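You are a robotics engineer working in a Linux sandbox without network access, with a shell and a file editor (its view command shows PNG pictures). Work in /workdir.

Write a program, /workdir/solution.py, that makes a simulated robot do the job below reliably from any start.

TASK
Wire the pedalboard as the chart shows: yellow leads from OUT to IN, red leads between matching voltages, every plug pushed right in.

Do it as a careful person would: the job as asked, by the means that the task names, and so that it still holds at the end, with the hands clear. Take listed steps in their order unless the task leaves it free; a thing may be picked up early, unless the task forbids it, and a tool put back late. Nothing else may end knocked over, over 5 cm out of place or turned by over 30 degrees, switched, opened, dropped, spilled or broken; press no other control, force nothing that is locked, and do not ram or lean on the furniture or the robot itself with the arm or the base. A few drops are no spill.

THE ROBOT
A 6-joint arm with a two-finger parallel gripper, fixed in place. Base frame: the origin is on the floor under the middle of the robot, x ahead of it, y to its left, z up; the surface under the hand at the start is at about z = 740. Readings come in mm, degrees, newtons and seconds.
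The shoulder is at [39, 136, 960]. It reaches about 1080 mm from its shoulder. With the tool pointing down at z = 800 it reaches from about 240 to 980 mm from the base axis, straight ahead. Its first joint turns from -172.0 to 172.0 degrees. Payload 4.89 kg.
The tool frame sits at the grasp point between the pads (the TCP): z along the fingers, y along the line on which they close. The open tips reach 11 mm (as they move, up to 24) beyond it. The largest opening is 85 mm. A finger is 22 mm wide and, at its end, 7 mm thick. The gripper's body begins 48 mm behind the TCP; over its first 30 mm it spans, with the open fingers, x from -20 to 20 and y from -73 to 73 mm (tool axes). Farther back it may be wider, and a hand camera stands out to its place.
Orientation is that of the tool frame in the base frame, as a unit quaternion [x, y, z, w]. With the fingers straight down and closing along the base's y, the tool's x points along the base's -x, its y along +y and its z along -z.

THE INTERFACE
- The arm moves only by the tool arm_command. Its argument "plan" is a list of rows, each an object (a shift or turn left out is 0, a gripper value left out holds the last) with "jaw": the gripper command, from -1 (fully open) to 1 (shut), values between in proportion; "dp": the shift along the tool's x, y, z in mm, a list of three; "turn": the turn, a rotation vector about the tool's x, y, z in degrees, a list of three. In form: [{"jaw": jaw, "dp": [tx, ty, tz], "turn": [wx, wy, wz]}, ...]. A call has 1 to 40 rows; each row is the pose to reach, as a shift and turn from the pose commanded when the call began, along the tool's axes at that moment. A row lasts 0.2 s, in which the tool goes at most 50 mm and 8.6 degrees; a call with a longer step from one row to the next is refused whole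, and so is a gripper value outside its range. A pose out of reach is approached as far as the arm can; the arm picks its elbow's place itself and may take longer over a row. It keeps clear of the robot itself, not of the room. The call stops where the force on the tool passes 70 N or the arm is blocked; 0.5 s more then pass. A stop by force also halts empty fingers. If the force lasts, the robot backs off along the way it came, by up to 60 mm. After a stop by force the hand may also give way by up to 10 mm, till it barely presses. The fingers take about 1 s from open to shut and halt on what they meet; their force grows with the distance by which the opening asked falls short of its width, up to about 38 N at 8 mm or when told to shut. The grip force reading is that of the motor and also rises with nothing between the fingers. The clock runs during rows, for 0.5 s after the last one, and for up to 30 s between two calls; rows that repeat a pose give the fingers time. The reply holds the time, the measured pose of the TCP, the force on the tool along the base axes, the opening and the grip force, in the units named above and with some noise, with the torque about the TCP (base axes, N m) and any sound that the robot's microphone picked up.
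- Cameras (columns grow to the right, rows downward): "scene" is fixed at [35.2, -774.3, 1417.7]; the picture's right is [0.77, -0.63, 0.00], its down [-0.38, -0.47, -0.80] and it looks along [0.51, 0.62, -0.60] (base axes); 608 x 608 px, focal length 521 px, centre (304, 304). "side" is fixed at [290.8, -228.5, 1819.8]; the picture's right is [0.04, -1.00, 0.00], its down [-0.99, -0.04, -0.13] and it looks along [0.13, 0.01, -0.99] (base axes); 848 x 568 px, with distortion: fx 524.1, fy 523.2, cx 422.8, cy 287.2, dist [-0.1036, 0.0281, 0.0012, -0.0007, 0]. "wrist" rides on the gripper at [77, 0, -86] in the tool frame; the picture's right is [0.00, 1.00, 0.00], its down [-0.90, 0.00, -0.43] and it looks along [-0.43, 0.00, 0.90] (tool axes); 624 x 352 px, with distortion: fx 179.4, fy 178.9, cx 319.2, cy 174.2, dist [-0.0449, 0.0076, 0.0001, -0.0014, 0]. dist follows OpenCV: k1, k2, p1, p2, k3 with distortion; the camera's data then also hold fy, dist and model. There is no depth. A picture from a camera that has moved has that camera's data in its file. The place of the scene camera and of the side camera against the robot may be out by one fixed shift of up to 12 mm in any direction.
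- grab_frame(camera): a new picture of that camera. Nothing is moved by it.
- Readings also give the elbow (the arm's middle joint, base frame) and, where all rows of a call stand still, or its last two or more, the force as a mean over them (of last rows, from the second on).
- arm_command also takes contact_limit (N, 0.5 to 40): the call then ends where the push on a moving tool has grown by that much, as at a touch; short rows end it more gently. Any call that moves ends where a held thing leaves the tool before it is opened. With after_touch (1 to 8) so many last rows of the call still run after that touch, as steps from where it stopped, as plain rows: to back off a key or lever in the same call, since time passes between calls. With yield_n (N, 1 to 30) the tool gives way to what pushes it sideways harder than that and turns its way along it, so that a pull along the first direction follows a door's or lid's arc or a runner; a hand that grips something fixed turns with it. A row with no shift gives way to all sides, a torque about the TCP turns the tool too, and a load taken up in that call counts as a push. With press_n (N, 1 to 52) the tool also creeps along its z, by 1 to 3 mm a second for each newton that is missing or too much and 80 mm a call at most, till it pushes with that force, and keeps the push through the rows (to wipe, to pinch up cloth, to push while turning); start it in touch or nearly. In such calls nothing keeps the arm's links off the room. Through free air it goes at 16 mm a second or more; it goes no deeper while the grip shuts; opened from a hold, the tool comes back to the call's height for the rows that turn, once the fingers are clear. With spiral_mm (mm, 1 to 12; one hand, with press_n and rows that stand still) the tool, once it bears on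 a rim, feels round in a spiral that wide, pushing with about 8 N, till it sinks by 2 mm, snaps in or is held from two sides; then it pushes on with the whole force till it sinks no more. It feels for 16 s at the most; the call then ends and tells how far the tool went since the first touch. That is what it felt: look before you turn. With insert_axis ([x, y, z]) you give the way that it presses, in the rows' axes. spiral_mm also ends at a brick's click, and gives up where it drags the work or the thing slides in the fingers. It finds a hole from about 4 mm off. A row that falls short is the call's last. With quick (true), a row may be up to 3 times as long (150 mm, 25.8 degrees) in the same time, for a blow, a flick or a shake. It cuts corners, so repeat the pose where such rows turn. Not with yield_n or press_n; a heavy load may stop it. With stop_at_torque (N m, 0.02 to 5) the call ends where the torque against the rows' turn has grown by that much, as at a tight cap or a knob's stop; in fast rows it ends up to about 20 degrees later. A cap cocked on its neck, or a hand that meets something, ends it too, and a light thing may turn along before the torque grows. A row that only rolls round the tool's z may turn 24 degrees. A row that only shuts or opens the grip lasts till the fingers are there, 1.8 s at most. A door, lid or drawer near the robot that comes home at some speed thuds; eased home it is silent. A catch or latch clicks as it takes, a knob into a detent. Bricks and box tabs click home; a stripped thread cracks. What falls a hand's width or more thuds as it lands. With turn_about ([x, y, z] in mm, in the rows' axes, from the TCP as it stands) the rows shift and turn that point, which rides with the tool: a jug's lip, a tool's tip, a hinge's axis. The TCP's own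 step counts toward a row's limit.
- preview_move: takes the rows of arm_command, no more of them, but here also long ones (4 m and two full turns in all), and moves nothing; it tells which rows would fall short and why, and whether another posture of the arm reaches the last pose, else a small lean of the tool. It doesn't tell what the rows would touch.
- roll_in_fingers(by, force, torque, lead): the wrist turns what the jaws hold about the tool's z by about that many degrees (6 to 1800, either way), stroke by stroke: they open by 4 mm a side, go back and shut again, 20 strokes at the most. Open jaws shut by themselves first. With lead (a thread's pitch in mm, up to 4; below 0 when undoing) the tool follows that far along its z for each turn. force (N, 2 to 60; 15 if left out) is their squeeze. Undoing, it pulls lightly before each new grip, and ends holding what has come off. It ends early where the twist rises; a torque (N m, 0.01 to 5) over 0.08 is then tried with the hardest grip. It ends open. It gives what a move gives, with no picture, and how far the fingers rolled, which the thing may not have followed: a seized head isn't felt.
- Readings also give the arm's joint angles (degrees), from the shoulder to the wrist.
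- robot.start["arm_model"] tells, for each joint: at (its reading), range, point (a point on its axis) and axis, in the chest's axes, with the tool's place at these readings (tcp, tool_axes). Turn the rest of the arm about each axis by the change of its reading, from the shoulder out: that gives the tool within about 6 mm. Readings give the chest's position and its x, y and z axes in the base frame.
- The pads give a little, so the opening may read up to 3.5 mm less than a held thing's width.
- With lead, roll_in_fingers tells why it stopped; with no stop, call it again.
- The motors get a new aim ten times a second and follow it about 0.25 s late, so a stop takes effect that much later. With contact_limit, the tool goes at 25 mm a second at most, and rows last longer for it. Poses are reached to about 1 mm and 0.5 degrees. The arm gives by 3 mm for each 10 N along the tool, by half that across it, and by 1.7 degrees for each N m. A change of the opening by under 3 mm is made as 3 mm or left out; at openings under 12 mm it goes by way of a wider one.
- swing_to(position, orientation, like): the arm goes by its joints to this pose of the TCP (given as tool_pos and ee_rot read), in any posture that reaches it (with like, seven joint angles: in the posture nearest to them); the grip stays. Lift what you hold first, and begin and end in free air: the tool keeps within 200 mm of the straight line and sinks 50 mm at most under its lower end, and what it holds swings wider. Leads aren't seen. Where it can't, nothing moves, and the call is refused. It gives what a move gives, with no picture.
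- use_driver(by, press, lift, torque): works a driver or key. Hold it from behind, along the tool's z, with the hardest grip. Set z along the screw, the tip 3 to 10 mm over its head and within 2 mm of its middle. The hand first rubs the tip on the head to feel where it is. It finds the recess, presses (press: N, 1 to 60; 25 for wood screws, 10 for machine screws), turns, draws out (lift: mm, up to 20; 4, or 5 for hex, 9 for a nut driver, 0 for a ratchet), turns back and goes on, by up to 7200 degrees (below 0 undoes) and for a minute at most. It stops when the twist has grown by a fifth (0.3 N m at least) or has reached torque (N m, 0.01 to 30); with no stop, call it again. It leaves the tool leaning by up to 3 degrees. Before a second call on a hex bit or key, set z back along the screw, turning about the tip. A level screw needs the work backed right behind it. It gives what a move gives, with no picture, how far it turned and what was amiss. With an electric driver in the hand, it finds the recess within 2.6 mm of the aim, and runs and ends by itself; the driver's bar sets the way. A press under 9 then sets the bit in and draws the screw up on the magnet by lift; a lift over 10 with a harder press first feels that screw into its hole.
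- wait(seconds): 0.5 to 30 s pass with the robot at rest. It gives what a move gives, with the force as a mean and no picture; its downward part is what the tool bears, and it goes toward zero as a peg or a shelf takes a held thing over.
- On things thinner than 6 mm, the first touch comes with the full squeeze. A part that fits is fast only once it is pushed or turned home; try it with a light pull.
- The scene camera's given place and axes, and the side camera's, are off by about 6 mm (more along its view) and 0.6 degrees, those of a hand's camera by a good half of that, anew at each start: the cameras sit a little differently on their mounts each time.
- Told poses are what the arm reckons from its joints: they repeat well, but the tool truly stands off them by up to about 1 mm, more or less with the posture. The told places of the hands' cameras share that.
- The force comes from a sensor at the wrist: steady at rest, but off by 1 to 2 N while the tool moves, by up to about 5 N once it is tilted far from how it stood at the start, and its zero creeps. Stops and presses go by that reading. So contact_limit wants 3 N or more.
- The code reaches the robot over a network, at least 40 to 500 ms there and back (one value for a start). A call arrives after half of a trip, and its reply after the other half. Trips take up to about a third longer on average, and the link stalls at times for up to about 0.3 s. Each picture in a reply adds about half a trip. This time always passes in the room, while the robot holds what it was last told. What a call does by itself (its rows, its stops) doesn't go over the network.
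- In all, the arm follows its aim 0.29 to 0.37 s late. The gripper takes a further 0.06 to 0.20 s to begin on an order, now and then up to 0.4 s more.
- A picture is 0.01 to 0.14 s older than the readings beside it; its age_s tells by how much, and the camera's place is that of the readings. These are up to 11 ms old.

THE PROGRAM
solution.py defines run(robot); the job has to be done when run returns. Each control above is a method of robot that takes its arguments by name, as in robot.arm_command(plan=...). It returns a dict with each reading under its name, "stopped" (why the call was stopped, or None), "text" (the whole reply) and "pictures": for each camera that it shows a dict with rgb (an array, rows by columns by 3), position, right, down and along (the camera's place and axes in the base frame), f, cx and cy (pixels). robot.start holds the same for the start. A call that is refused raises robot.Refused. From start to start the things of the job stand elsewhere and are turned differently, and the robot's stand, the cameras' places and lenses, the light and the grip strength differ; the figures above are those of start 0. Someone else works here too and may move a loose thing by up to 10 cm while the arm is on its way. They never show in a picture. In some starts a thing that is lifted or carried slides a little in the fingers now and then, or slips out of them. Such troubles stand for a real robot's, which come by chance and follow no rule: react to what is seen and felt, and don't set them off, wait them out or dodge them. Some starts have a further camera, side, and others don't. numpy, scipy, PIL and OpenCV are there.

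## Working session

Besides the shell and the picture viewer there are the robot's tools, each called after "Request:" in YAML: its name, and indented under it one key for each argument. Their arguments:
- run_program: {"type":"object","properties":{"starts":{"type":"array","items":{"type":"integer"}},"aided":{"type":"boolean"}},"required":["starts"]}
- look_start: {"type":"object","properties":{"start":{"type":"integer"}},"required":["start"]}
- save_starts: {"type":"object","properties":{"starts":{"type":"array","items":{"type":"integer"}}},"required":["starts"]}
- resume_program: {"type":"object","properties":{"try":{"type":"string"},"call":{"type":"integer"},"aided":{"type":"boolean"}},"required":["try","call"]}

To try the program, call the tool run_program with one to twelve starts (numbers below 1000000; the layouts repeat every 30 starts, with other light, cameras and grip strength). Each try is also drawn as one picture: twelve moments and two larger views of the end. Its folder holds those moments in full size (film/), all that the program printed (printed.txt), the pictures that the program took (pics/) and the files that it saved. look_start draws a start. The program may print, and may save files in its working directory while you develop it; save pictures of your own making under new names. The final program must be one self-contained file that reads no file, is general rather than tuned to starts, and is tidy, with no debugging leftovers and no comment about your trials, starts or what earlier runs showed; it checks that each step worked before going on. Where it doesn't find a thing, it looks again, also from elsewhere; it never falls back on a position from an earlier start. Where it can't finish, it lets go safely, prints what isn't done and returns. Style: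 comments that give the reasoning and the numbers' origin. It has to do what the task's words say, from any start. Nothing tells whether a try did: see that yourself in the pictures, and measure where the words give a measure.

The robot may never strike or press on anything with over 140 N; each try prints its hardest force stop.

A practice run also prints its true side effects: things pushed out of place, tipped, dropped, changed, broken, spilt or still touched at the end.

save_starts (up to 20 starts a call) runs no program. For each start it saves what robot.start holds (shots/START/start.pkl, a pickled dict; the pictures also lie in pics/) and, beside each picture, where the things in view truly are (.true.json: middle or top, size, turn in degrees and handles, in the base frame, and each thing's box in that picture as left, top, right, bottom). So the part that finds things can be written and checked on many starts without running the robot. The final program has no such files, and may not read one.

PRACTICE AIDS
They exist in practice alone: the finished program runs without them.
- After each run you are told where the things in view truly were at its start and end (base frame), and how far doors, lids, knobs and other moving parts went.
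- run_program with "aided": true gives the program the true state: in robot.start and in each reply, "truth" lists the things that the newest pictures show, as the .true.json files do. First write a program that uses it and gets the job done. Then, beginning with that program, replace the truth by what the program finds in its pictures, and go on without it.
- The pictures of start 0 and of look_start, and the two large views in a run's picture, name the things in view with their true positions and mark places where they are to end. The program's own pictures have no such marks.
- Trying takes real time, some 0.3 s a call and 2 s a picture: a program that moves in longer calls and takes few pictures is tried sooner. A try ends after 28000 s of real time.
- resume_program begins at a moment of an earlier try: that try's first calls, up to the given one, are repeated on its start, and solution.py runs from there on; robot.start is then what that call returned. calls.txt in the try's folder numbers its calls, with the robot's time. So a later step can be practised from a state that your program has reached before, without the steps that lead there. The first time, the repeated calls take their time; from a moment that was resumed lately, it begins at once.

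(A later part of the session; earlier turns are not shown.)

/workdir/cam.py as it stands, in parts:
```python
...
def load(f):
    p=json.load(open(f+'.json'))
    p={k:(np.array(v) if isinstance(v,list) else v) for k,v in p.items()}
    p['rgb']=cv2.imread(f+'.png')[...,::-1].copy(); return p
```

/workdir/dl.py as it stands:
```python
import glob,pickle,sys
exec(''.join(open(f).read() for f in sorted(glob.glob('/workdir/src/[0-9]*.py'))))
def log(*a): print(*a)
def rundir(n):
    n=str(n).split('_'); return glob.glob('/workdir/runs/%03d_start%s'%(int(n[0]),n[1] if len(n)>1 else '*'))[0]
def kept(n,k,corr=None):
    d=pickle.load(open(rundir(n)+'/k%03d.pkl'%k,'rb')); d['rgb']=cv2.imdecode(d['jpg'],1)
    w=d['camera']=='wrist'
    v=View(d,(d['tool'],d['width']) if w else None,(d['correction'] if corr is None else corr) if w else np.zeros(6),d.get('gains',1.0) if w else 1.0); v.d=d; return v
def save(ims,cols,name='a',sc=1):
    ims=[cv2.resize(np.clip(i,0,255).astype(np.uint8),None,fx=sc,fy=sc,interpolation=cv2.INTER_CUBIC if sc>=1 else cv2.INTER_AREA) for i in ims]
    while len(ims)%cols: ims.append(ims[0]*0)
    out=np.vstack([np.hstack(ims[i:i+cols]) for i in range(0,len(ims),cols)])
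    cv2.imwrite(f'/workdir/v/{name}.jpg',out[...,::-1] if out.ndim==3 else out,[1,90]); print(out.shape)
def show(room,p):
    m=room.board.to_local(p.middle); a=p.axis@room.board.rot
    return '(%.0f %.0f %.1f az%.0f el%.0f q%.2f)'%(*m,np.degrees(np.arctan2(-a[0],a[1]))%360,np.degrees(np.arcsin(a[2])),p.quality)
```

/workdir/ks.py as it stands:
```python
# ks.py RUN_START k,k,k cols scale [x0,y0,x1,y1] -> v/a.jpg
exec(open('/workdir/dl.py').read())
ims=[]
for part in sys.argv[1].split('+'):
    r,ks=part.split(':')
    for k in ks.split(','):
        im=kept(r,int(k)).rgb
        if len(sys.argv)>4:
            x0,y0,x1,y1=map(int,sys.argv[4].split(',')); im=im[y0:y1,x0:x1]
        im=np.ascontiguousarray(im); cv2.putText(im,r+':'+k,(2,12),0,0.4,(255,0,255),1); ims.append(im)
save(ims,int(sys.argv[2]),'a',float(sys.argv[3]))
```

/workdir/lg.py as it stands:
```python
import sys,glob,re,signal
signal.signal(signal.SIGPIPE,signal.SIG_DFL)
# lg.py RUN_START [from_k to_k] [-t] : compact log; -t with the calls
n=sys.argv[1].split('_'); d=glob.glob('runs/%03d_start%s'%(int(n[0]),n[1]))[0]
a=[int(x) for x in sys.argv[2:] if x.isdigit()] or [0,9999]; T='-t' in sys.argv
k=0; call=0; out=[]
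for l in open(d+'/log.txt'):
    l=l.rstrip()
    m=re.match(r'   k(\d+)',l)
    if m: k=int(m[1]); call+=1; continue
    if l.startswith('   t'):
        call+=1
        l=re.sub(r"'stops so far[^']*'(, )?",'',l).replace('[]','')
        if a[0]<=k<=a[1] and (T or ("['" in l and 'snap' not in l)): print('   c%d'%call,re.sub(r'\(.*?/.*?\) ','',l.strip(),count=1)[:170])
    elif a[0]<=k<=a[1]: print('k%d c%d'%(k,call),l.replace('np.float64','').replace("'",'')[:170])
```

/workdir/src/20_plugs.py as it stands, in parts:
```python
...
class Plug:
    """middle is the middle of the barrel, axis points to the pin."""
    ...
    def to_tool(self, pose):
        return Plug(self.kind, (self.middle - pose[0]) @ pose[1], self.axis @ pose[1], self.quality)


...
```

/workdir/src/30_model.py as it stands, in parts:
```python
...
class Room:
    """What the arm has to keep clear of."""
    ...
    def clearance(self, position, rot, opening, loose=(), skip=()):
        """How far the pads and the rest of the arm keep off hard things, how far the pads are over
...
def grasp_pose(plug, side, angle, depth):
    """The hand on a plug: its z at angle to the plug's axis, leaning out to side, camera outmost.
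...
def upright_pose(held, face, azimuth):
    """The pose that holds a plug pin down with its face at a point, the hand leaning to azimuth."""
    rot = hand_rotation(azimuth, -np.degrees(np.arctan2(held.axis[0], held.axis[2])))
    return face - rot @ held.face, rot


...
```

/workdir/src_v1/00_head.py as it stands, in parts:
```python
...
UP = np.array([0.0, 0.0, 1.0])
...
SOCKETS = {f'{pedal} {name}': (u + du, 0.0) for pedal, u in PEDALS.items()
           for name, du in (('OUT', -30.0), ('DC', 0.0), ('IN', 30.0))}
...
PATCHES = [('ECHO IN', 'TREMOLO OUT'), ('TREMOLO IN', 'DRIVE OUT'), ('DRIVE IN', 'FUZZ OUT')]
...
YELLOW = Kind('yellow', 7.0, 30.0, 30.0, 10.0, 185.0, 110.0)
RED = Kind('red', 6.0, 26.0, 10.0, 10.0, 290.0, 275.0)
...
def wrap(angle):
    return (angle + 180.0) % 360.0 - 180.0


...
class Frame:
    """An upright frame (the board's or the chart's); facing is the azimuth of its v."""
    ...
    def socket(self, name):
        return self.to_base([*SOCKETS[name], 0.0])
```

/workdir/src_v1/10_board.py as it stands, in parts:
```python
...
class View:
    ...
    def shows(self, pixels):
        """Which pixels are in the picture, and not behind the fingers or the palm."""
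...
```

```bash
cd /workdir; python3 lg.py 18_0 99 140 | grep -v "SCAN\|BOARD" | head -40; echo; python3 lg.py 18_2 | grep -v "SCAN\|BOARD\|HOLD 0\|HOLD -0\|FIT\|PARTNER" | cut -c1-130 | head -110
```

```text
k99 c288 HOLD -2.875 true: out 2.1 up 2.9 tilt 10
k99 c290 PROBE 0.5 0.5 [-1.5  2.4 14.9]
   c292 t516 5r {'press_n': 10, 'spiral_mm': 7} p [501.0, -295.5, 861.4] F [-0.6, 0.0, 6.2] w 14.3 ['the tool went since the first touch: [-5.9, 0.5, -3.0]', ]
k99 c292 SPIRAL [-5.4 -0.3 -2.6]
k99 c293 PUSH [ 4.2  0.  -4.7] [10.  -1.3 29.2] False
k100 c295 HOLD -1.125 true: out 8.5 up 1.7 tilt 30
k101 c298 SEAT FUZZ OUT -27.625 False
k101 c305 PRESS 6.4 [15.3  0.4 46.2] False
k102 c309 SEAT FUZZ OUT -24.625 False
k102 c325 PRESS 0.0 [-1.7  2.2 53. ] False
k103 c329 SEAT FUZZ OUT None False
   c334 t578 3r  p [504.5, -292.7, 852.6] F [9.0, -3.8, 14.5] w 2.8 ['stopped in row 3: the force on the tool passed its limit at 70 N (the readings are from after the stop); the
k103 c334 SETBACK (DRIVE IN, FUZZ OUT) a move ended early (stopped in row 3: the force on the tool passed its limit at 70 N (the readings are from after the stop); the commanded po
k105 c339 STANDS (126 92 -33.1 az3 el-52 q-0.15)
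k108 c345 LOST (134 31 -5.6 az176 el56 q0.65) (134 31 -5.8 az174 el53 q0.34)
k108 c345 SETBACK (DRIVE IN, FUZZ OUT) the plug is not where it was
k110 c350 STANDS (83 0 55.0 az0 el-90 q0.00)
k113 c356 LOST (108 22 -2.9 az135 el-61 q0.58) (105 27 -13.3 az142 el-52 q0.42)
k113 c356 SETBACK (DRIVE IN, FUZZ OUT) the plug is not where it was
k117 c366 FIT 2 (-212 141 -60.2 az281 el-0 q1.02)
k118 c369 FIT 3 (-211 140 -60.6 az281 el-0 q1.03)
k118 c369 GRASP 10.1 [281.  54.  -0.] 36.0 True
k118 c371 SETBACK (18V, DRIVE DC) the fingers shut to 0 mm
k122 c381 FIT 2 (-212 140 -60.5 az282 el2 q1.03)
k123 c383 FIT 3 (-212 140 -60.3 az281 el1 q1.04)
k123 c383 GRASP 18.1 [281.  54.  -0.] 36.0 True
k123 c385 SETBACK (18V, DRIVE DC) the fingers shut to 0 mm
k126 c393 FIT 2 (-212 140 -60.7 az283 el2 q0.95)
k127 c395 FIT 3 (-212 140 -60.7 az282 el1 q0.99)
k127 c395 GRASP 12.5 [282.  54.  -0.] 36.0 True
k127 c397 SETBACK (18V, DRIVE DC) the fingers shut to 0 mm
k130 c405 FIT 2 (-212 140 -60.7 az283 el2 q0.98)
k131 c407 FIT 3 (-212 140 -60.6 az282 el2 q1.00)
k131 c407 GRASP 12.1 [282.  54.  -0.] 36.0 True
k131 c409 SETBACK (18V, DRIVE DC) the fingers shut to 0 mm
k134 c417 FIT 2 (-212 140 -60.8 az283 el2 q0.96)
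k135 c419 FIT 3 (-212 140 -60.8 az282 el2 q0.98)
k135 c419 GRASP 12.2 [282.  54.  -0.] 36.0 True
k135 c421 SETBACK (15V, TREMOLO DC) the fingers shut to 0 mm
k138 c429 FIT 2 (-212 140 -60.5 az283 el2 q0.96)

k4 c8 CAL [ 745.  -155.9  805.7] 2.4 [ 6.   4.3 -1.4  0.3 -0.1  0.3] 50 0.14
k7 c14 GRASP 11.6 [72. 54.  0.] 36.0 True
k12 c28 PROBE -2.9 -7.1 [-0.3  0.8  0.4]
k12 c29 PUSH [  0.3  -0.6 -13.6] [ 1.  -1.1  2.7] False
k12 c30 PUSH [  0.2  -0.5 -18.4] [-1.8  0.1  8.5] False
k12 c31 PUSH [  0.8  -0.6 -24.9] [-1.4 -0.5  9.5] False
k12 c32 PUSH [  0.8  -0.4 -28.8] [-1.3  0.2 11.7] True
k12 c33 PUSH [  1.4  -0.6 -29. ] [-0.3  0.1 18.8] True
k13 c37 SEAT ECHO IN -1.375 True
k14 c39 STANDS (-77 12 26.0 az155 el-77 q1.04)
k15 c41 GRASP 21.3 [174. -46.   3.] 36.0 True
k16 c47 HOLD -3.375 true: out 1.6 up 2.2 tilt 9
k16 c49 PROBE 1.2 1.0 [-0.4  1.3 16.7]
   c51 t105 5r {'press_n': 10, 'spiral_mm': 7} p [726.6, -68.8, 860.3] F [-0.2, -0.3, 8.2] w 14.4 ['the tool went since the first 
k16 c51 SPIRAL [-2.2  4.9 -3.1]
k16 c52 PUSH [ 5.1  0.2 -5.7] [ 7.1  0.3 21.4] False
k17 c54 HOLD None true: out 5.9 up 1.2 tilt 34
k17 c58 SETBACK (ECHO IN, TREMOLO OUT) the plug sits askew in the fingers
k19 c63 STANDS (-78 6 37.4 az158 el-77 q1.03)
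k24 c73 GRASP 21.6 [185. -13. -21.] 36.0 True
k24 c75 SETBACK (ECHO IN, TREMOLO OUT) the fingers shut to 3 mm
k26 c80 STANDS (-101 51 -19.1 az170 el-66 q0.16)
k29 c86 GRASP 11.7 [122.  -3.   8.] 36.0 True
k30 c92 HOLD -7.625 true: out -5.1 up 5.2 tilt 7
k30 c94 PROBE -4.1 -4.1 [-2.  -2.5 13.3]
   c96 t194 5r {'press_n': 10, 'spiral_mm': 7} p [724.7, -74.6, 840.7] F [-2.1, -0.8, 8.2] w 14.4 ['the tool went since the first 
k30 c96 SPIRAL [ -4.    0.1 -15.5]
k30 c97 PUSH [ -0.2   0.  -16.6] [-2.4 -0.9 11.2] False
k30 c98 PUSH [  0.1  -0.  -18.4] [-2.4  0.6 16.6] False
k32 c103 SEAT TREMOLO OUT -11.125 False
k32 c109 PRESS 5.5 [-5.6  2.6 19.3] True
k33 c113 SEAT TREMOLO OUT -2.375 True
k37 c122 GRASP 8.8 [96. 35.  0.] 55.0 True
k42 c134 MISS [ 0.8 -5.9  0. ]
k47 c147 PROBE -3.0 -7.3 [-0.7  0.6  1. ]
k47 c148 PUSH [ -0.1   0.3 -13.4] [ 0.  -0.4  3.6] False
k47 c149 PUSH [  0.2   0.5 -19.3] [-0.   1.2  9.5] False
k47 c150 PUSH [  0.2  -0.1 -25. ] [0.6 0.6 9.7] False
k47 c151 PUSH [  0.4   0.1 -29.3] [ 0.6  0.8 12.2] True
k47 c152 PUSH [  0.5  -0.2 -29.4] [ 0.6  1.5 19.8] True
k48 c156 SEAT DRIVE OUT -1.375 True
k49 c158 STANDS (-26 6 33.4 az21 el-78 q0.95)
k50 c160 GRASP 21.3 [179. -45.  -3.] 36.0 True
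k51 c165 HOLD -3.375 true: out 1.3 up 2.0 tilt 9
k51 c167 PROBE 1.0 1.0 [-2.8  1.2 17.8]
   c169 t327 5r {'press_n': 10, 'spiral_mm': 7} p [726.9, -137.7, 861.3] F [-0.2, 1.0, 8.4] w 13.9 ['the tool went since the first
k51 c169 SPIRAL [-4.  -4.3 -2.2]
k51 c170 PUSH [ 2.8  0.5 -4.3] [ 7.9 -1.8 25.3] False
k52 c172 HOLD None true: out 7.4 up 0.5 tilt 29
k52 c176 SETBACK (TREMOLO IN, DRIVE OUT) the plug sits askew in the fingers
k54 c181 STANDS (-30 4 38.4 az186 el-76 q1.02)
k61 c196 LOST (-32 -0 45.7 az80 el-9 q0.53) (-30 -2 42.3 az82 el-9 q0.50)
k61 c196 SETBACK (TREMOLO IN, DRIVE OUT) the plug is not where it was
k63 c201 STANDS (-23 0 55.0 az0 el-90 q0.00)
k68 c211 LOST (-33 -2 39.6 az212 el-60 q0.56) (-31 -2 41.1 az216 el-57 q0.35)
k68 c211 SETBACK (TREMOLO IN, DRIVE OUT) the plug is not where it was
k70 c216 STANDS (-31 65 -64.6 az217 el-79 q0.35)
k79 c234 GRASP 21.3 [199. -17.  18.] 36.0 True
   c235 t441 4r  p [699.1, -144.3, 841.1] F [-0.2, 1.3, 0.8] w 25.9 ['stopped in row 4: the force on the tool passed its limit at 
k79 c235 SETBACK (TREMOLO IN, DRIVE OUT) a move ended early (stopped in row 4: the force on the tool passed its limit at 70 N (the
k83 c245 GRASP 8.8 [292.  35.  -0.] 125.0 False
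k83 c249 PUT (321 -90 -56.2 az30 el-0 q1.00)
k86 c259 GRASP 11.6 [ 2. 54. -0.] 36.0 True
k92 c275 MISS [5.  3.1 0. ]
k97 c286 MISS [-4.7 -2.6  0. ]
k102 c299 PROBE -2.8 -7.1 [0.  0.1 0.6]
k102 c300 PUSH [  0.   -0.6 -13.3] [-1.1 -0.   3.6] False
k102 c301 PUSH [  0.3  -0.8 -18.4] [-1.3  0.6  7.9] False
k102 c302 PUSH [  0.7  -0.7 -24.7] [-1.3  0.8  9.5] False
k102 c303 PUSH [  0.8  -1.1 -29. ] [ 1.3 -0.2 10.8] True
k102 c304 PUSH [  1.1  -1.  -29. ] [-2.5  1.7 20.2] True
k103 c308 SEAT DRIVE IN -1.125 True
k104 c310 STANDS (131 5 30.6 az347 el-83 q0.86)
k105 c312 GRASP 21.2 [170. -48.   0.] 36.0 True
k106 c318 HOLD -3.625 true: out 2.1 up 1.5 tilt 12
k106 c320 PROBE 1.0 1.0 [-2.2  2.1 15.3]
   c322 t615 5r {'press_n': 10, 'spiral_mm': 7} p [734.4, -280.2, 860.5] F [-0.2, -0.3, 8.8] w 13.9 ['the tool went since the firs
k106 c322 SPIRAL [-3.   3.7 -2.7]
k106 c323 PUSH [ 4.9  0.5 -5.4] [ 5.4 -2.8 22.8] False
k107 c325 HOLD None true: out 7.5 up 0.7 tilt 34
k107 c329 SETBACK (DRIVE IN, FUZZ OUT) the plug sits askew in the fingers
k109 c334 STANDS (136 8 37.4 az122 el-78 q1.00)
k112 c340 LOST (118 -43 14.5 az117 el-37 q0.53) (115 -38 23.8 az143 el-57 q0.30)
k112 c340 SETBACK (DRIVE IN, FUZZ OUT) the plug is not where it was
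k114 c345 STANDS (128 0 55.0 az0 el-90 q0.00)
k117 c351 LOST (117 -39 14.0 az137 el-44 q0.53) (117 -39 14.2 az136 el-44 q0.26)
k117 c351 SETBACK (DRIVE IN, FUZZ OUT) the plug is not where it was
k119 c356 STANDS (128 0 55.0 az0 el-90 q0.00)
k122 c362 GRASP 21.5 [144.  21. -26.] 36.0 True
k123 c369 PROBE -5.0 -8.2 [ 3.7 -4.   2.9]
k123 c370 PUSH [  1.6   1.7 -15.7] [-0.3 -2.5  7.8] False
k123 c371 PUSH [  1.4   1.7 -17.4] [-4.1  0.1 15.6] False
k125 c376 SEAT FUZZ OUT -12.375 False
k125 c383 PRESS 7.2 [-4.   0.4 22.4] True
k126 c387 SEAT FUZZ OUT -1.375 True
k130 c397 GRASP 12.9 [69. 35.  0.] 125.0 False
k130 c401 PUT (-444 91 -54.0 az300 el-0 q1.00)
k134 c412 GRASP 10.1 [271.  54.  -0.] 36.0 True
k134 c414 LAY (-322 139 -59.5 az75 el0 q1.00)
k135 c419 PROBE -0.5 -2.7 [-0.4  1.2 11. ]
k135 c420 PUSH [ 2.8  3.3 -4. ] [-0.4  1.6 16.8] False
k137 c425 SEAT 18V None False
k137 c430 PRESS 7.9 [-0.4 -0.2 19.3] True
k138 c434 SEAT 18V None True
k141 c441 GRASP 10.1 [88. 54.  0.] 36.0 True
k142 c449 PROBE 0.2 0.1 [-1.8  1.9 20.7]
   c451 t884 5r {'press_n': 10, 'spiral_mm': 7} p [725.6, -208.7, 836.2] F [0.5, 0.6, 8.8] w 12.0 ['the tool went since the first 
k142 c451 SPIRAL [-2.2  6.4 -4.3]
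k142 c452 PUSH [-0.1  0.6 -7.9] [-0.4  0.1 19.9] False
   c453 t887 1r  p [725.4, -207.2, 832.9] F [0.9, 0.3, 4.0] w 12.0 ['stopped in row 1: the force on the tool passed its limit at 7
```

```bash
cd /workdir; python3 lg.py 18_25 | grep -v "SCAN\|BOARD\|HOLD 0\|HOLD -0\|FIT" | cut -c1-150 | head -64; for s in 0 2 13 25; do grep -h "^PARTNER" runs/018_start$s/log.txt | sed -n 's/.*err \[\(.*\)\] at.*/\1/p' | python3 -c "
import sys,numpy as np
a=np.array([[float(x) for x in l.split()] for l in sys.stdin]); print(len(a),np.median(a,0),a.std(0).round(1))"; done
```

```text
k4 c8 CAL [678.4  -1.1 805.8] -1.1 [ 1.8 -2.4  3.4  0.   0.2 -0. ] 43 0.09
k7 c14 GRASP 11.7 [118.  54.   0.] 36.0 True
k8 c18 PARTNER [-32.   7. -44.] (-145 7 86.4 az281 el-81 q1.02) err [-1.  -2.1  0.3] at [-142.    9.   76.] tilt 10
k9 c20 PARTNER [-31.   5. -44.] (-133 3 85.8 az287 el-80 q1.02) err [ 1.9 -1.6 -0.2] at [-133.    5.   76.] tilt 10
k10 c22 PARTNER [-32.   6. -45.] (-137 -2 68.7 az288 el-80 q1.03) err [-0.4 -0.8 -0.3] at [-135.   -1.   59.] tilt 10
k11 c24 PARTNER [-30.   5. -31.] (-134 -3 37.8 az288 el-80 q1.03) err [ 0.6 -1.2 -0.2] at [-133.   -1.   28.] tilt 9
k12 c26 PARTNER [-45.  -3. -12.] (-128 -3 36.4 az294 el-89 q1.05) err [ 1.  -2.9  0.3] at [-129.    0.   26.] tilt 1
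k12 c28 PROBE -0.6 -6.7 [-0.5  0.3 -0.8]
k12 c29 PUSH [  1.    0.  -13.3] [0.3 1.1 3.2] False
k12 c30 PUSH [  1.4  -0.2 -18.5] [-1.5  0.4  8.7] False
k12 c31 PUSH [  1.4  -0.2 -23.5] [-1.   0.6 10.2] False
k12 c32 PUSH [  1.7  -0.  -29.5] [ 0.6  1.2 10. ] True
k12 c33 PUSH [  1.8  -0.2 -29.5] [-2.2 -0.  20.4] True
k13 c37 SEAT TREMOLO OUT -0.875 True
k14 c39 STANDS (-134 13 26.9 az207 el-81 q1.03)
k15 c41 GRASP 21.6 [179. -47.  -3.] 36.0 True
k16 c46 HOLD -3.125 true: out 2.8 up 2.0 tilt 9
k16 c48 PROBE 0.8 0.8 [-2.7 -0.1 17.3]
   c50 t99 5r {'press_n': 10, 'spiral_mm': 7} p [662.2, 129.5, 861.7] F [-0.5, -0.6, 7.2] w 13.9 ['the tool went since the first touch: [-6.2, 2.5, -2
k16 c50 SPIRAL [-5.8  1.5 -1.6]
k16 c51 PUSH [ 4.   0.3 -3.8] [ 6.4 -2.4 25.7] False
k18 c56 SEAT ECHO IN None False
k18 c69 PRESS 13.9 [-5.   1.1 48.5] False
k19 c73 SEAT ECHO IN None False
k19 c85 PRESS 3.7 [-2.1 -1.7 54.7] False
k20 c89 SEAT ECHO IN None False
k20 c102 PRESS 0.0 [-10.6  -1.5  49.5] False
k21 c106 SEAT ECHO IN None False
k21 c107 SETBACK (ECHO IN, TREMOLO OUT) the plug is not home in ECHO IN
k23 c112 STANDS (-129 90 -11.4 az1 el-47 q0.00)
k25 c116 SETBACK (ECHO IN, TREMOLO OUT) no room to take the plug
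k27 c121 STANDS (-137 -16 30.1 az152 el-63 q0.00)
k29 c125 SETBACK (ECHO IN, TREMOLO OUT) no room to take the plug
k31 c130 STANDS (-144 -28 14.6 az150 el-62 q0.00)
k33 c134 SETBACK (ECHO IN, TREMOLO OUT) no room to take the plug
k38 c146 GRASP 11.6 [78. 54.  0.] 36.0 True
k39 c150 PARTNER [ 26.   4. -44.] (34 3 79.5 az79 el-78 q0.86) err [-2.5 -3.7  1.5] at [35.  7. 68.] tilt 11
k40 c152 PARTNER [ 33.   2. -44.] (26 -2 80.9 az56 el-80 q0.95) err [-2.8 -3.   1.9] at [28.  2. 69.] tilt 10
k41 c154 PARTNER [ 35.   5. -47.] (31 -1 66.0 az56 el-80 q0.97) err [ 0.2  0.3 -1. ] at [30. -1. 57.] tilt 10
k42 c156 PARTNER [ 36.   7. -49.] (31 -2 66.5 az61 el-80 q0.97) err [ 0.  -0.2 -0.6] at [30. -1. 57.] tilt 10
k43 c159 PARTNER [ 32.   4. -33.] (25 -6 44.0 az63 el-80 q0.95) err [-0.8 -1.7  0. ] at [24. -4. 34.] tilt 11
k44 c161 NO PARTNER (26 10 39.8 az82 el-87 q0.00)
k44 c161 MISS [-5.3 -3.   0. ]
k45 c163 PARTNER [ 33.   3. -45.] (28 -1 78.9 az54 el-80 q0.99) err [-0.6 -2.2  0.9] at [27.  2. 68.] tilt 10
k46 c165 PARTNER [ 35.   4. -47.] (35 -0 67.5 az57 el-81 q0.97) err [ 0.7 -0.4 -0.6] at [33.  1. 58.] tilt 11
k47 c167 PARTNER [ 35.   6. -49.] (34 0 67.2 az59 el-80 q0.97) err [ 0.7  0.  -0.9] at [32.  1. 58.] tilt 11
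k48 c170 PARTNER [ 30.   5. -37.] (30 -3 37.7 az64 el-79 q0.95) err [ 0.4 -0.4 -1.3] at [28. -2. 29.] tilt 12
k49 c172 PARTNER [46. -3. -9.] (23 -2 35.9 az78 el-89 q0.97) err [-0.5 -2.4 -0.2] at [23.  0. 26.] tilt 1
k49 c174 PROBE -7.9 -10.1 [-0.4 -2.   5.1]
k49 c175 PUSH [ -0.    1.1 -17.6] [-1.2 -0.6 11.3] False
k49 c176 PUSH [  0.6   1.1 -18.6] [-2.4 -0.6 18.2] False
k51 c181 SEAT TREMOLO IN -10.125 False
k51 c187 PRESS 7.1 [-2.5 -1.2 19.3] True
k52 c191 SEAT TREMOLO IN -0.875 True
k53 c193 STANDS (27 8 28.5 az160 el-76 q1.02)
k54 c195 GRASP 21.2 [164. -40.   1.] 36.0 True
k54 c199 PUSH [  2.4   0.1 -20. ] [-1.4  0.3  7. ] False
k54 c200 PUSH [  2.4  -0.1 -24.6] [-2.3  0.5 13.5] False
k54 c201 PUSH [  2.6  -0.2 -28.1] [-1.7  0.4 12.7] False
k54 c202 PUSH [  2.9  -0.4 -29. ] [-2.   0.6 18.4] False
k55 c204 HOLD -2.375 true: out 1.3 up 2.2 tilt 1
k56 c207 SEAT DRIVE OUT -3.125 False
k56 c213 PRESS 7.8 [-5.4 -2.  30.9] True
k57 c217 SEAT DRIVE OUT -1.125 True
26 [ 0.35 -3.1  -0.2 ] [0.7 0.9 0.6]
31 [-0.9 -0.5  0. ] [0.8 2.3 1.3]
38 [-0.8  -3.55  1.2 ] [1.3 2.5 2. ]
16 [-0.2  -1.65 -0.2 ] [1.9 2.7 2.2]
```

```bash
cd /workdir; python3 lg.py 18_0 116 119 -t; python3 ks.py 18_0:116,117,118,119,85,84 3 1.0
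```

```text
k116 c364 SCAN red -340 130 [(-274 -50 -59.5 az287 el0 q1.02), (-316 40 -59.5 az258 el0 q1.01), (-307 81 -59.5 az258 el0 q1.00)]
   c365 t629 14r  p [659.3, 51.4, 833.2] F [1.7, 0.2, 2.6] w 22.7
k117 c366 FIT 2 (-212 141 -60.2 az281 el-0 q1.02)
   c367 t635 22r  p [651.7, 59.8, 825.4] F [1.1, -0.3, 1.6] w 22.7
   c368 t638 15r  p [646.7, 65.2, 821.2] F [1.0, -2.4, -1.0] w 22.7
k118 c369 FIT 3 (-211 140 -60.6 az281 el-0 q1.03)
k118 c369 GRASP 10.1 [281.  54.  -0.] 36.0 True
   c370 t641 4r  p [646.2, 66.8, 776.5] F [0.4, -2.4, -1.1] w 22.7
   c371 t642 2r  p [646.2, 66.8, 776.5] F [0.6, -2.5, -1.1] w 0.0
k118 c371 SETBACK (18V, DRIVE DC) the fingers shut to 0 mm
   c373 t645 2r  p [646.2, 66.8, 776.5] F [0.6, -2.5, -1.1] w 26.0
   c374 t646 1r  p [645.6, 66.2, 796.1] F [0.1, -2.5, -1.5] w 26.0
   c375 t647 1r  p [642.0, 84.9, 822.1] F [0.2, -2.5, -1.6] w 26.0
   c376 t649 6r  p [479.1, 186.0, 901.4] F [0.6, -1.0, -1.2] w 22.7
(704, 1872, 3)
```

View /workdir/v/a.jpg

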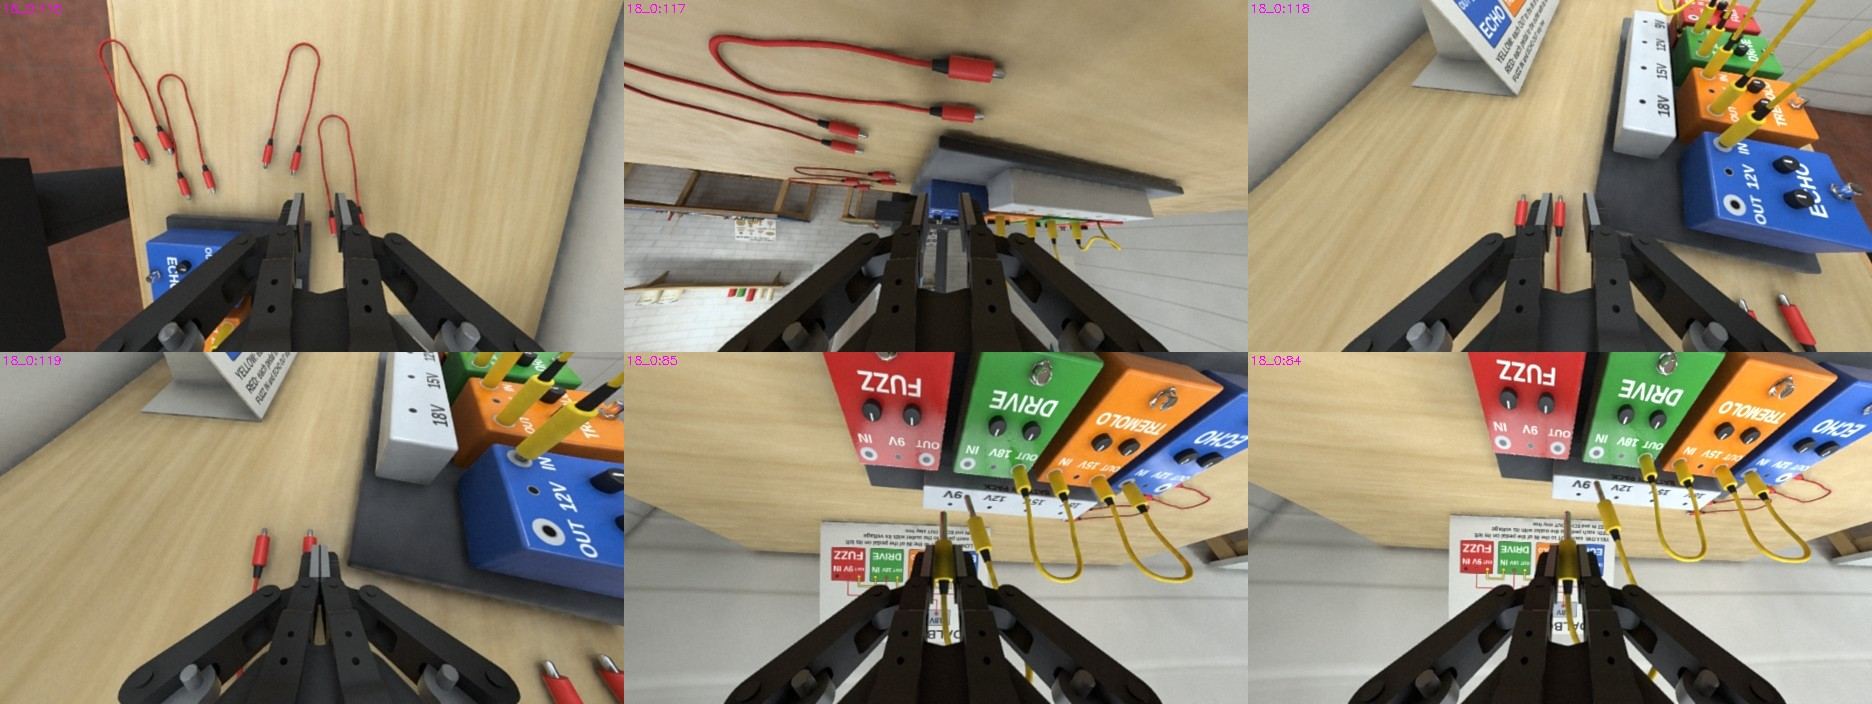

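```bash
cd /workdir; python3 lg.py 18_0 103 105 -t | tail -9; grep -n "106 N" runs/018_start25/log.txt | head -1; python3 lg.py 18_25 58 70 -t | head -30; grep -h "stopped in row\|ended\|touch" runs/018_start*/log.txt | sed "s/.*w [0-9.]* //; s/'stops so far[^']*', //; s/[0-9.-]\+/#/g" | sort | uniq -c | sort -rn | head
```

```text
   c332 t575 3r  p [505.4, -294.8, 865.0] F [2.4, -1.4, 11.2] w 3.9
   c333 t577 3r  p [506.4, -296.9, 862.8] F [6.1, -4.5, 17.6] w 4.5
   c334 t578 3r  p [504.5, -292.7, 852.6] F [9.0, -3.8, 14.5] w 2.8 ['stopped in row 3: the force on the tool passed its limit at 70 N (the readings are from after the stop); the
k103 c334 SETBACK (DRIVE IN, FUZZ OUT) a move ended early (stopped in row 3: the force on the tool passed its limit at 70 N (the readings are from after the stop); the commanded po
   c336 t580 2r  p [504.7, -292.4, 852.2] F [-0.2, 0.1, -0.8] w 26.0
   c337 t581 1r  p [504.5, -293.7, 871.9] F [0.0, -0.1, -0.7] w 26.0
   c338 t582 1r  p [496.7, -294.1, 906.1] F [-0.3, 0.0, -1.0] w 26.0
k105 c339 STANDS (126 92 -33.1 az3 el-52 q-0.15)
   c340 t587 14r  p [615.4, -292.8, 858.0] F [1.8, 0.2, 3.4] w 26.0
325:   t364 (5.6/0.0) 11r  p [588.3, -428.0, 766.5] F [-3.2, 4.5, 13.3] w 14.3 ['stops so far: 1, the hardest at 106 N', 'stopped in row 11: the force on the tool passed its limit at 106 N (the readings are from after the stop); the commanded pose is now the measured one']
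k58 c220 SCAN yellow 315 24 [(444 110 -58.5 az90 el0 q0.80)]
   c221 t343 3r  p [696.2, -356.2, 876.6] F [0.8, 0.5, 0.3] w 26.4
k59 c222 SCAN yellow 340 -40 []
   c223 t346 9r  p [771.7, -445.9, 814.5] F [-0.4, -0.4, 0.2] w 26.4
k60 c224 FIT 2 (443 111 -59.0 az90 el1 q0.74)
   c225 t351 16r  p [782.0, -431.2, 804.6] F [-1.4, 0.3, 1.1] w 26.4
k61 c226 FIT 3 (442 110 -58.3 az92 el3 q0.76)
k61 c226 GRASP 9.8 [270.  35.  -0.] 125.0 False
   c227 t353 4r  p [781.2, -431.0, 765.9] F [-4.3, 1.4, 14.7] w 26.7
   c228 t355 2r  p [782.2, -431.0, 766.3] F [-2.5, 2.1, 14.6] w 14.3
   c229 t361 17r  p [551.6, -489.1, 869.3] F [-0.7, 0.9, 0.6] w 14.3
   c230 t364 11r  p [588.3, -428.0, 766.5] F [-3.2, 4.5, 13.3] w 14.3 ['stopped in row 11: the force on the tool passed its limit at 106 N (the readings are from after the stop);
k61 c230 SETBACK (DRIVE IN, FUZZ OUT) a move ended early (stopped in row 11: the force on the tool passed its limit at 106 N (the readings are from after the stop); the commanded 
   c232 t369 12r  p [549.7, -489.0, 877.9] F [-0.5, 0.8, 0.9] w 14.3
   c233 t372 11r  p [587.7, -425.5, 767.8] F [-0.5, 1.0, 1.2] w 14.3
k62 c233 PUT (439 -90 -56.6 az60 el0 q1.00)
   c234 t373 2r  p [587.7, -425.6, 767.9] F [-0.5, 1.1, 1.1] w 26.0
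   c235 t374 1r  p [587.6, -425.6, 787.6] F [-0.4, 1.2, 0.9] w 26.0
   c236 t375 1r  p [595.1, -413.6, 818.3] F [-0.9, 0.4, 1.1] w 26.0
   c237 t377 4r  p [612.8, -381.1, 884.4] F [-0.4, 0.1, 0.4] w 26.0
k63 c238 SCAN yellow 439 -90 [(486 -47 -58.5 az40 el0 q1.03), (440 -92 -58.5 az55 el0 q1.00)]
   c239 t380 9r  p [619.5, -477.1, 823.6] F [0.6, 0.1, -0.7] w 26.0
k64 c240 FIT 2 (486 -47 -59.2 az39 el3 q1.04)
   c241 t386 22r  p [613.9, -489.9, 814.0] F [0.9, 0.6, -0.7] w 26.0
   c242 t389 12r  p [610.6, -496.1, 809.0] F [0.2, -0.4, -1.2] w 26.0
k65 c243 FIT 3 (486 -47 -59.1 az40 el2 q1.05)
k65 c243 GRASP 11.7 [39. 54.  0.] 36.0 True
   c244 t391 4r  p [610.5, -496.1, 765.1] F [0.4, -0.5, -0.8] w 26.0
   c245 t393 2r  p [610.4, -496.1, 765.3] F [0.4, -0.4, -0.3] w 14.3
   c246 t400 32r  p [659.0, -105.7, 951.8] F [-0.2, -0.1, -0.3] w 14.3
     10 ['the tool went since the first touch: [#, #, #]', 'stopped in row #: it sank and bears again, or is held from two sides; the commanded pose is now the measured one']
      9 ['the tool went since the first touch: [#, #, #]', 'stops so far: #, the hardest at # N']
      6 ['stopped in row #: the force on the tool passed its limit at # N (the readings are from after the stop); the commanded pose is now the measured one']
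      4 ['the tool went since the first touch: [#, #, #]']
      3 ['heard: thud', 'stopped in row #: the held thing left the tool; the commanded pose is now the measured one']
      2 SETBACK ('DRIVE IN', 'FUZZ OUT') a move ended early (stopped in row #: the force on the tool passed its limit at # N (the readings are from after the stop); the commanded pose is now the measured one)
      1 SETBACK ('TREMOLO IN', 'DRIVE OUT') a move ended early (stopped in row #: the force on the tool passed its limit at # N (the readings are from after the stop); the commanded pose is now the measured one)
      1 SETBACK ('FUZZ DC', '#V') a move ended early (stopped in row #: the force on the tool passed its limit at # N (the readings are from after the stop); the commanded pose is now the measured one)
      1 SETBACK ('ECHO IN', 'TREMOLO OUT') a move ended early (stopped in row #: the force on the tool passed its limit at # N (the readings are from after the stop); the commanded pose is now the measured one)
      1 SETBACK ('#V', 'DRIVE DC') a move ended early (stopped in row #: the force on the tool passed its limit at # N (the readings are from after the stop); the commanded pose is now the measured one)
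```

```bash
cd /workdir; ls runs | tr '\n' ' '; ls *.py | tr '\n' ' '; cat dl.py; cat mkres.py; head -12 runs/016*/log.txt | cut -c1-200; head -3 runs/016*/calls.txt | cut -c1-150
```

```text
003_start0 004_start0 005_start0 006_start0 007_start0 007_start16 007_start26 007_start5 008_start13 008_start2 008_start25 009_start13 009_start2 009_start25 010_start2 011_start13 011_start2 011_start25 012_start25 013_start25 014_start25 015_start25 016_start2 017_start2 018_start0 018_start13 018_start2 018_start25 cam.py d_force.py d_none.py d_res.py d_seat.py d_survey.py dl.py ks.py lg.py lib0.py m.py m2.py m3.py m4.py mkres.py mont.py pre2.py pre25.py solution.py t1.py t2.py t3.py t4.py t5.py t6.py t7.py t8.py import glob,pickle,sys
exec(''.join(open(f).read() for f in sorted(glob.glob('/workdir/src/[0-9]*.py'))))
def log(*a): print(*a)
def rundir(n):
    n=str(n).split('_'); return glob.glob('/workdir/runs/%03d_start%s'%(int(n[0]),n[1] if len(n)>1 else '*'))[0]
def kept(n,k,corr=None):
    d=pickle.load(open(rundir(n)+'/k%03d.pkl'%k,'rb')); d['rgb']=cv2.imdecode(d['jpg'],1)
    w=d['camera']=='wrist'
    v=View(d,(d['tool'],d['width']) if w else None,(d['correction'] if corr is None else corr) if w else np.zeros(6),d.get('gains',1.0) if w else 1.0); v.d=d; return v
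def save(ims,cols,name='a',sc=1):
    ims=[cv2.resize(np.clip(i,0,255).astype(np.uint8),None,fx=sc,fy=sc,interpolation=cv2.INTER_CUBIC if sc>=1 else cv2.INTER_AREA) for i in ims]
    while len(ims)%cols: ims.append(ims[0]*0)
    out=np.vstack([np.hstack(ims[i:i+cols]) for i in range(0,len(ims),cols)])
    cv2.imwrite(f'/workdir/v/{name}.jpg',out[...,::-1] if out.ndim==3 else out,[1,90]); print(out.shape)
def show(room,p):
    m=room.board.to_local(p.middle); a=p.axis@room.board.rot
    return '(%.0f %.0f %.1f az%.0f el%.0f q%.2f)'%(*m,np.degrees(np.arctan2(-a[0],a[1]))%360,np.degrees(np.arcsin(a[2])),p.quality)
# mkres.py RUN_START : prelude for resumed drivers (board, camera, chart from the run's first pictures)
exec(open('/workdir/dl.py').read())
r=sys.argv[1]; s=int(r.split('_')[1])%30
o,f,co,cf=pickle.load(open('boards.pkl','rb'))[s]
V=[kept(r,k) for k in (1,2,3,4)]; b,corr,n,e=calibrate(V,Frame(o,f)); g=white_balance(V,b)
print(f'''
def resumed(robot):
    job=Job(robot); job.room=Room(Frame({b.origin.tolist()},{b.facing}),Frame({co.tolist()},{cf}))
    job.arm.correction=np.array({corr.tolist()}); job.arm.gains=np.array({g.tolist()},np.float32)
    job.arm.opening=0.0 if job.arm.width<16 else job.arm.width
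    return job
def nominal(kind,angle):
    p=Plug(kind,np.array([600.,0,750]),np.array([1.,0,0])); return p.to_tool(grasp_pose(p,UP,angle,kind.radius-.7))
''')
   k001 wrist
T 0 [] -3.625
   t227 (271.7/0.2) 10r  p [818.7, -62.6, 862.9] F [-0.4, -0.2, 0.2] w 20.4 
   k002 wrist
T 1 [] -2.375
   t229 (6.3/0.0) 2r  p [818.7, -62.6, 862.8] F [-0.5, -0.0, 0.0] w 7.2 
   k003 wrist
T 2 [] -1.125
   t231 (5.4/0.0) 3r  p [818.8, -62.6, 862.8] F [-2.2, 0.5, 7.1] w 7.2 
   k004 wrist
T ('push', 0) [] -0.375
   t232 (5.1/0.0) 3r  p [819.0, -62.6, 862.7] F [-3.7, 0.9, 14.7] w 7.2 
1 3.5 s arm_command
2 3.7 s grab_frame
3 6.8 s arm_command
```

```bash
cd /workdir; cat > t9.py <<'E'
exec(open('dl.py').read())
ims=[]
for r,k in (('18_0',14),('18_0',85),('18_0',17),('18_25',44),('18_0',5),('18_0',2)):
    v=kept(r,k); g=np.stack(np.meshgrid(np.arange(624),np.arange(352)),-1).astype(float)
    m=v.shows(g).astype(np.uint8); e=m-cv2.erode(m,np.ones((3,3),np.uint8))
    im=v.rgb.copy(); im[e>0]=(255,0,255); ims.append(im[130:352,170:470])
save(ims,3,'a',2.0)
E
python3 t9.py
```

```text
(888, 1800, 3)
```

View /workdir/v/a.jpg

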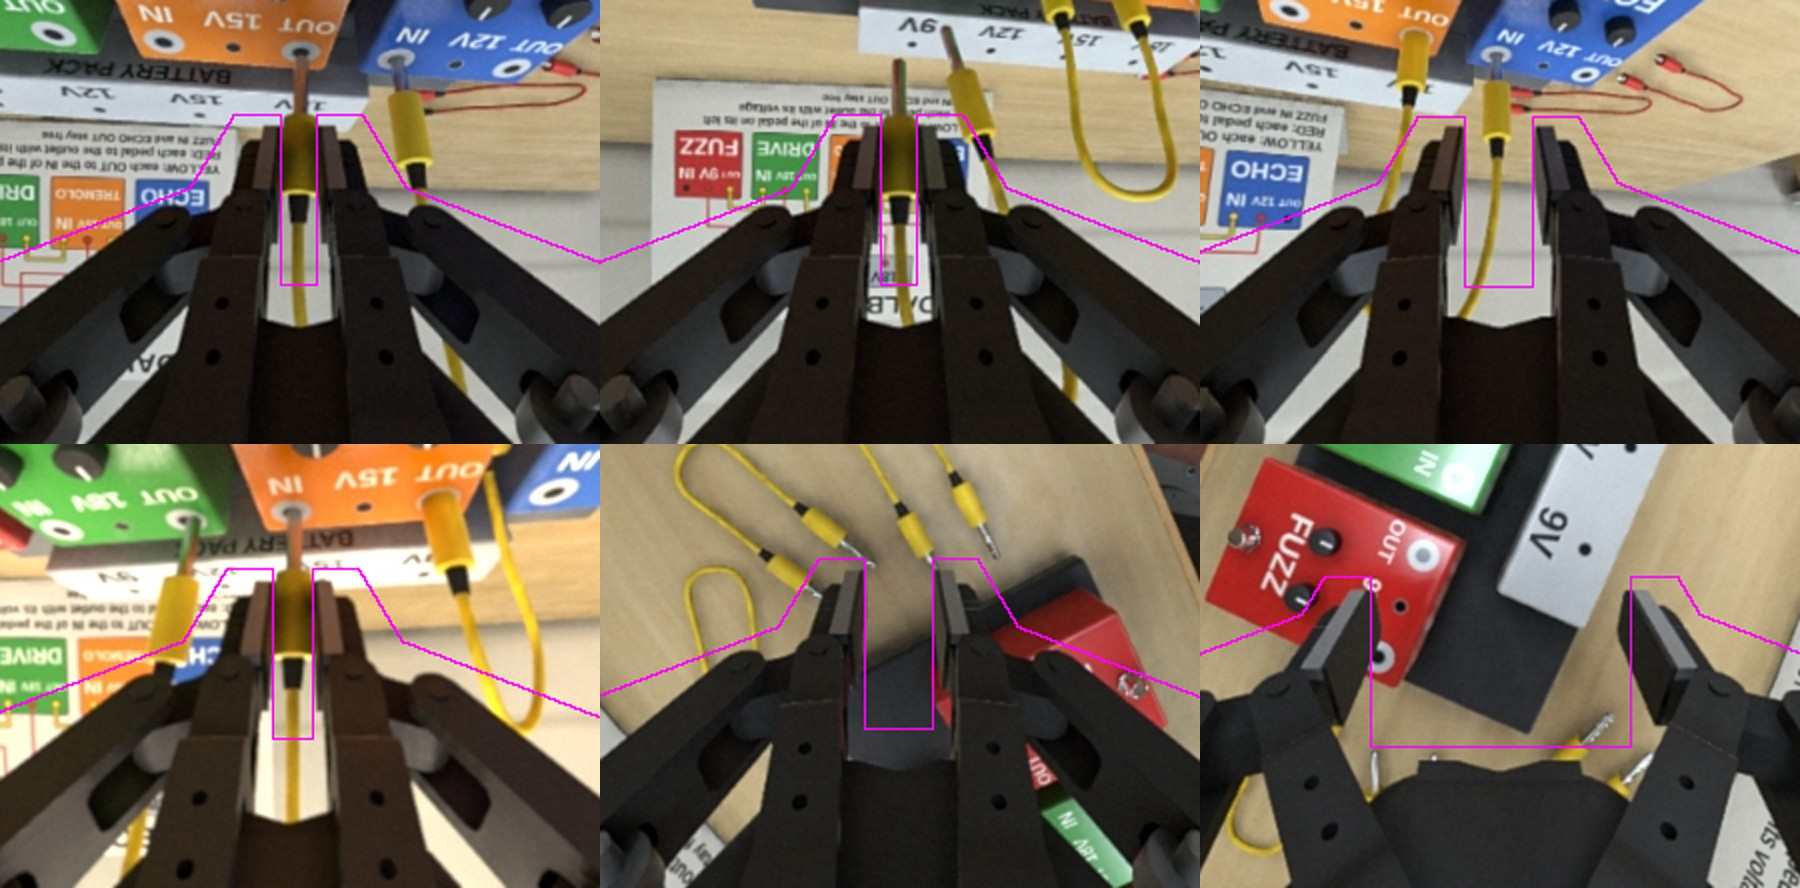

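```bash
cd /workdir
cat > t10.py <<'E'
exec(open('dl.py').read())
import functools
B=pickle.load(open('boards.pkl','rb'))
def nominal(kind,angle):
    p=Plug(kind,np.array([600.,0,750]),np.array([1.,0,0])); return p.to_tool(grasp_pose(p,UP,angle,kind.radius-.7))
held=nominal(RED,36)
F=[('18V','DRIVE DC'),('15V','TREMOLO DC'),('12V','ECHO DC'),('9V','FUZZ DC')]
lay={'18V':90,'15V':90,'ECHO DC':90,'12V':270,'9V':270,'FUZZ DC':270}
rooms=[]
for s in range(30):
    o,f,co,cf=B[s]; o=o.copy(); o[2]=805.5; rooms.append(Room(Frame(o,f),Frame(co,cf)))
@functools.cache
def dev(name,seated,wish):
    out=[]
    for room in rooms:
        room.seated={n:YELLOW for p in PATCHES for n in p}; room.seated.update({n:RED for n in seated})
        w=room.board.facing+wish
        leans=w+np.arange(-180,180,7.5)
        faces=room.board.socket(name)+np.array([0.,20,45])[:,None,None]*UP
        P,R=upright_pose(held,faces,leans); fr=room.clearance(P,np.broadcast_to(R,(3,*R.shape)),20,skip=(name,))
        sl=np.min([fr.pads+4,fr.rest,np.maximum(fr.cords,.3*fr.cords)+8],(0,1))
        d=np.abs(wrap(leans-w))[sl>7]; out.append(d.min() if len(d) else 180)
    return int(max(out)),int(np.median(out))
res=[]
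for perm in itertools.permutations(range(4)):
  for flip in itertools.product((0,1),repeat=2):
    seated=frozenset(); row=[]
    for i in perm:
        a,b=F[i]
        if i>=2 and flip[i-2]: a,b=b,a
        d1=dev(a,seated,lay[a]+180); seated|={a}
        du,dv=np.subtract(SOCKETS[b],SOCKETS[a]); d2=dev(b,seated,round(np.degrees(np.arctan2(-du,dv)))); seated|={b}
        row.append((a,d1,d2))
    res.append((max(max(r[1][0],r[2][0]) for r in row),sum(r[1][0]+r[2][0] for r in row),row))
for r in sorted(res)[:8]: print(r)
E
time python3 t10.py
```

```text
(52, 73, [('12V', (0, 0), (0, 0)), ('15V', (0, 0), (7, 7)), ('18V', (7, 7), (52, 52)), ('9V', (7, 7), (0, 0))])
(52, 73, [('12V', (0, 0), (0, 0)), ('15V', (0, 0), (7, 7)), ('9V', (7, 7), (0, 0)), ('18V', (7, 7), (52, 52))])
(52, 73, [('12V', (0, 0), (0, 0)), ('18V', (7, 7), (52, 52)), ('15V', (0, 0), (7, 7)), ('9V', (7, 7), (0, 0))])
(52, 73, [('12V', (0, 0), (0, 0)), ('18V', (7, 7), (52, 52)), ('9V', (0, 0), (0, 0)), ('15V', (7, 7), (7, 7))])
(52, 73, [('12V', (0, 0), (0, 0)), ('9V', (0, 0), (0, 0)), ('15V', (7, 7), (7, 7)), ('18V', (7, 7), (52, 52))])
(52, 73, [('12V', (0, 0), (0, 0)), ('9V', (0, 0), (0, 0)), ('18V', (7, 7), (52, 52)), ('15V', (7, 7), (7, 7))])
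(52, 73, [('15V', (0, 0), (7, 7)), ('12V', (0, 0), (0, 0)), ('18V', (7, 7), (52, 52)), ('9V', (7, 7), (0, 0))])
(52, 73, [('15V', (0, 0), (7, 7)), ('12V', (0, 0), (0, 0)), ('9V', (7, 7), (0, 0)), ('18V', (7, 7), (52, 52))])
real	0m31.532s
user	0m31.631s
sys	0m0.055s
```

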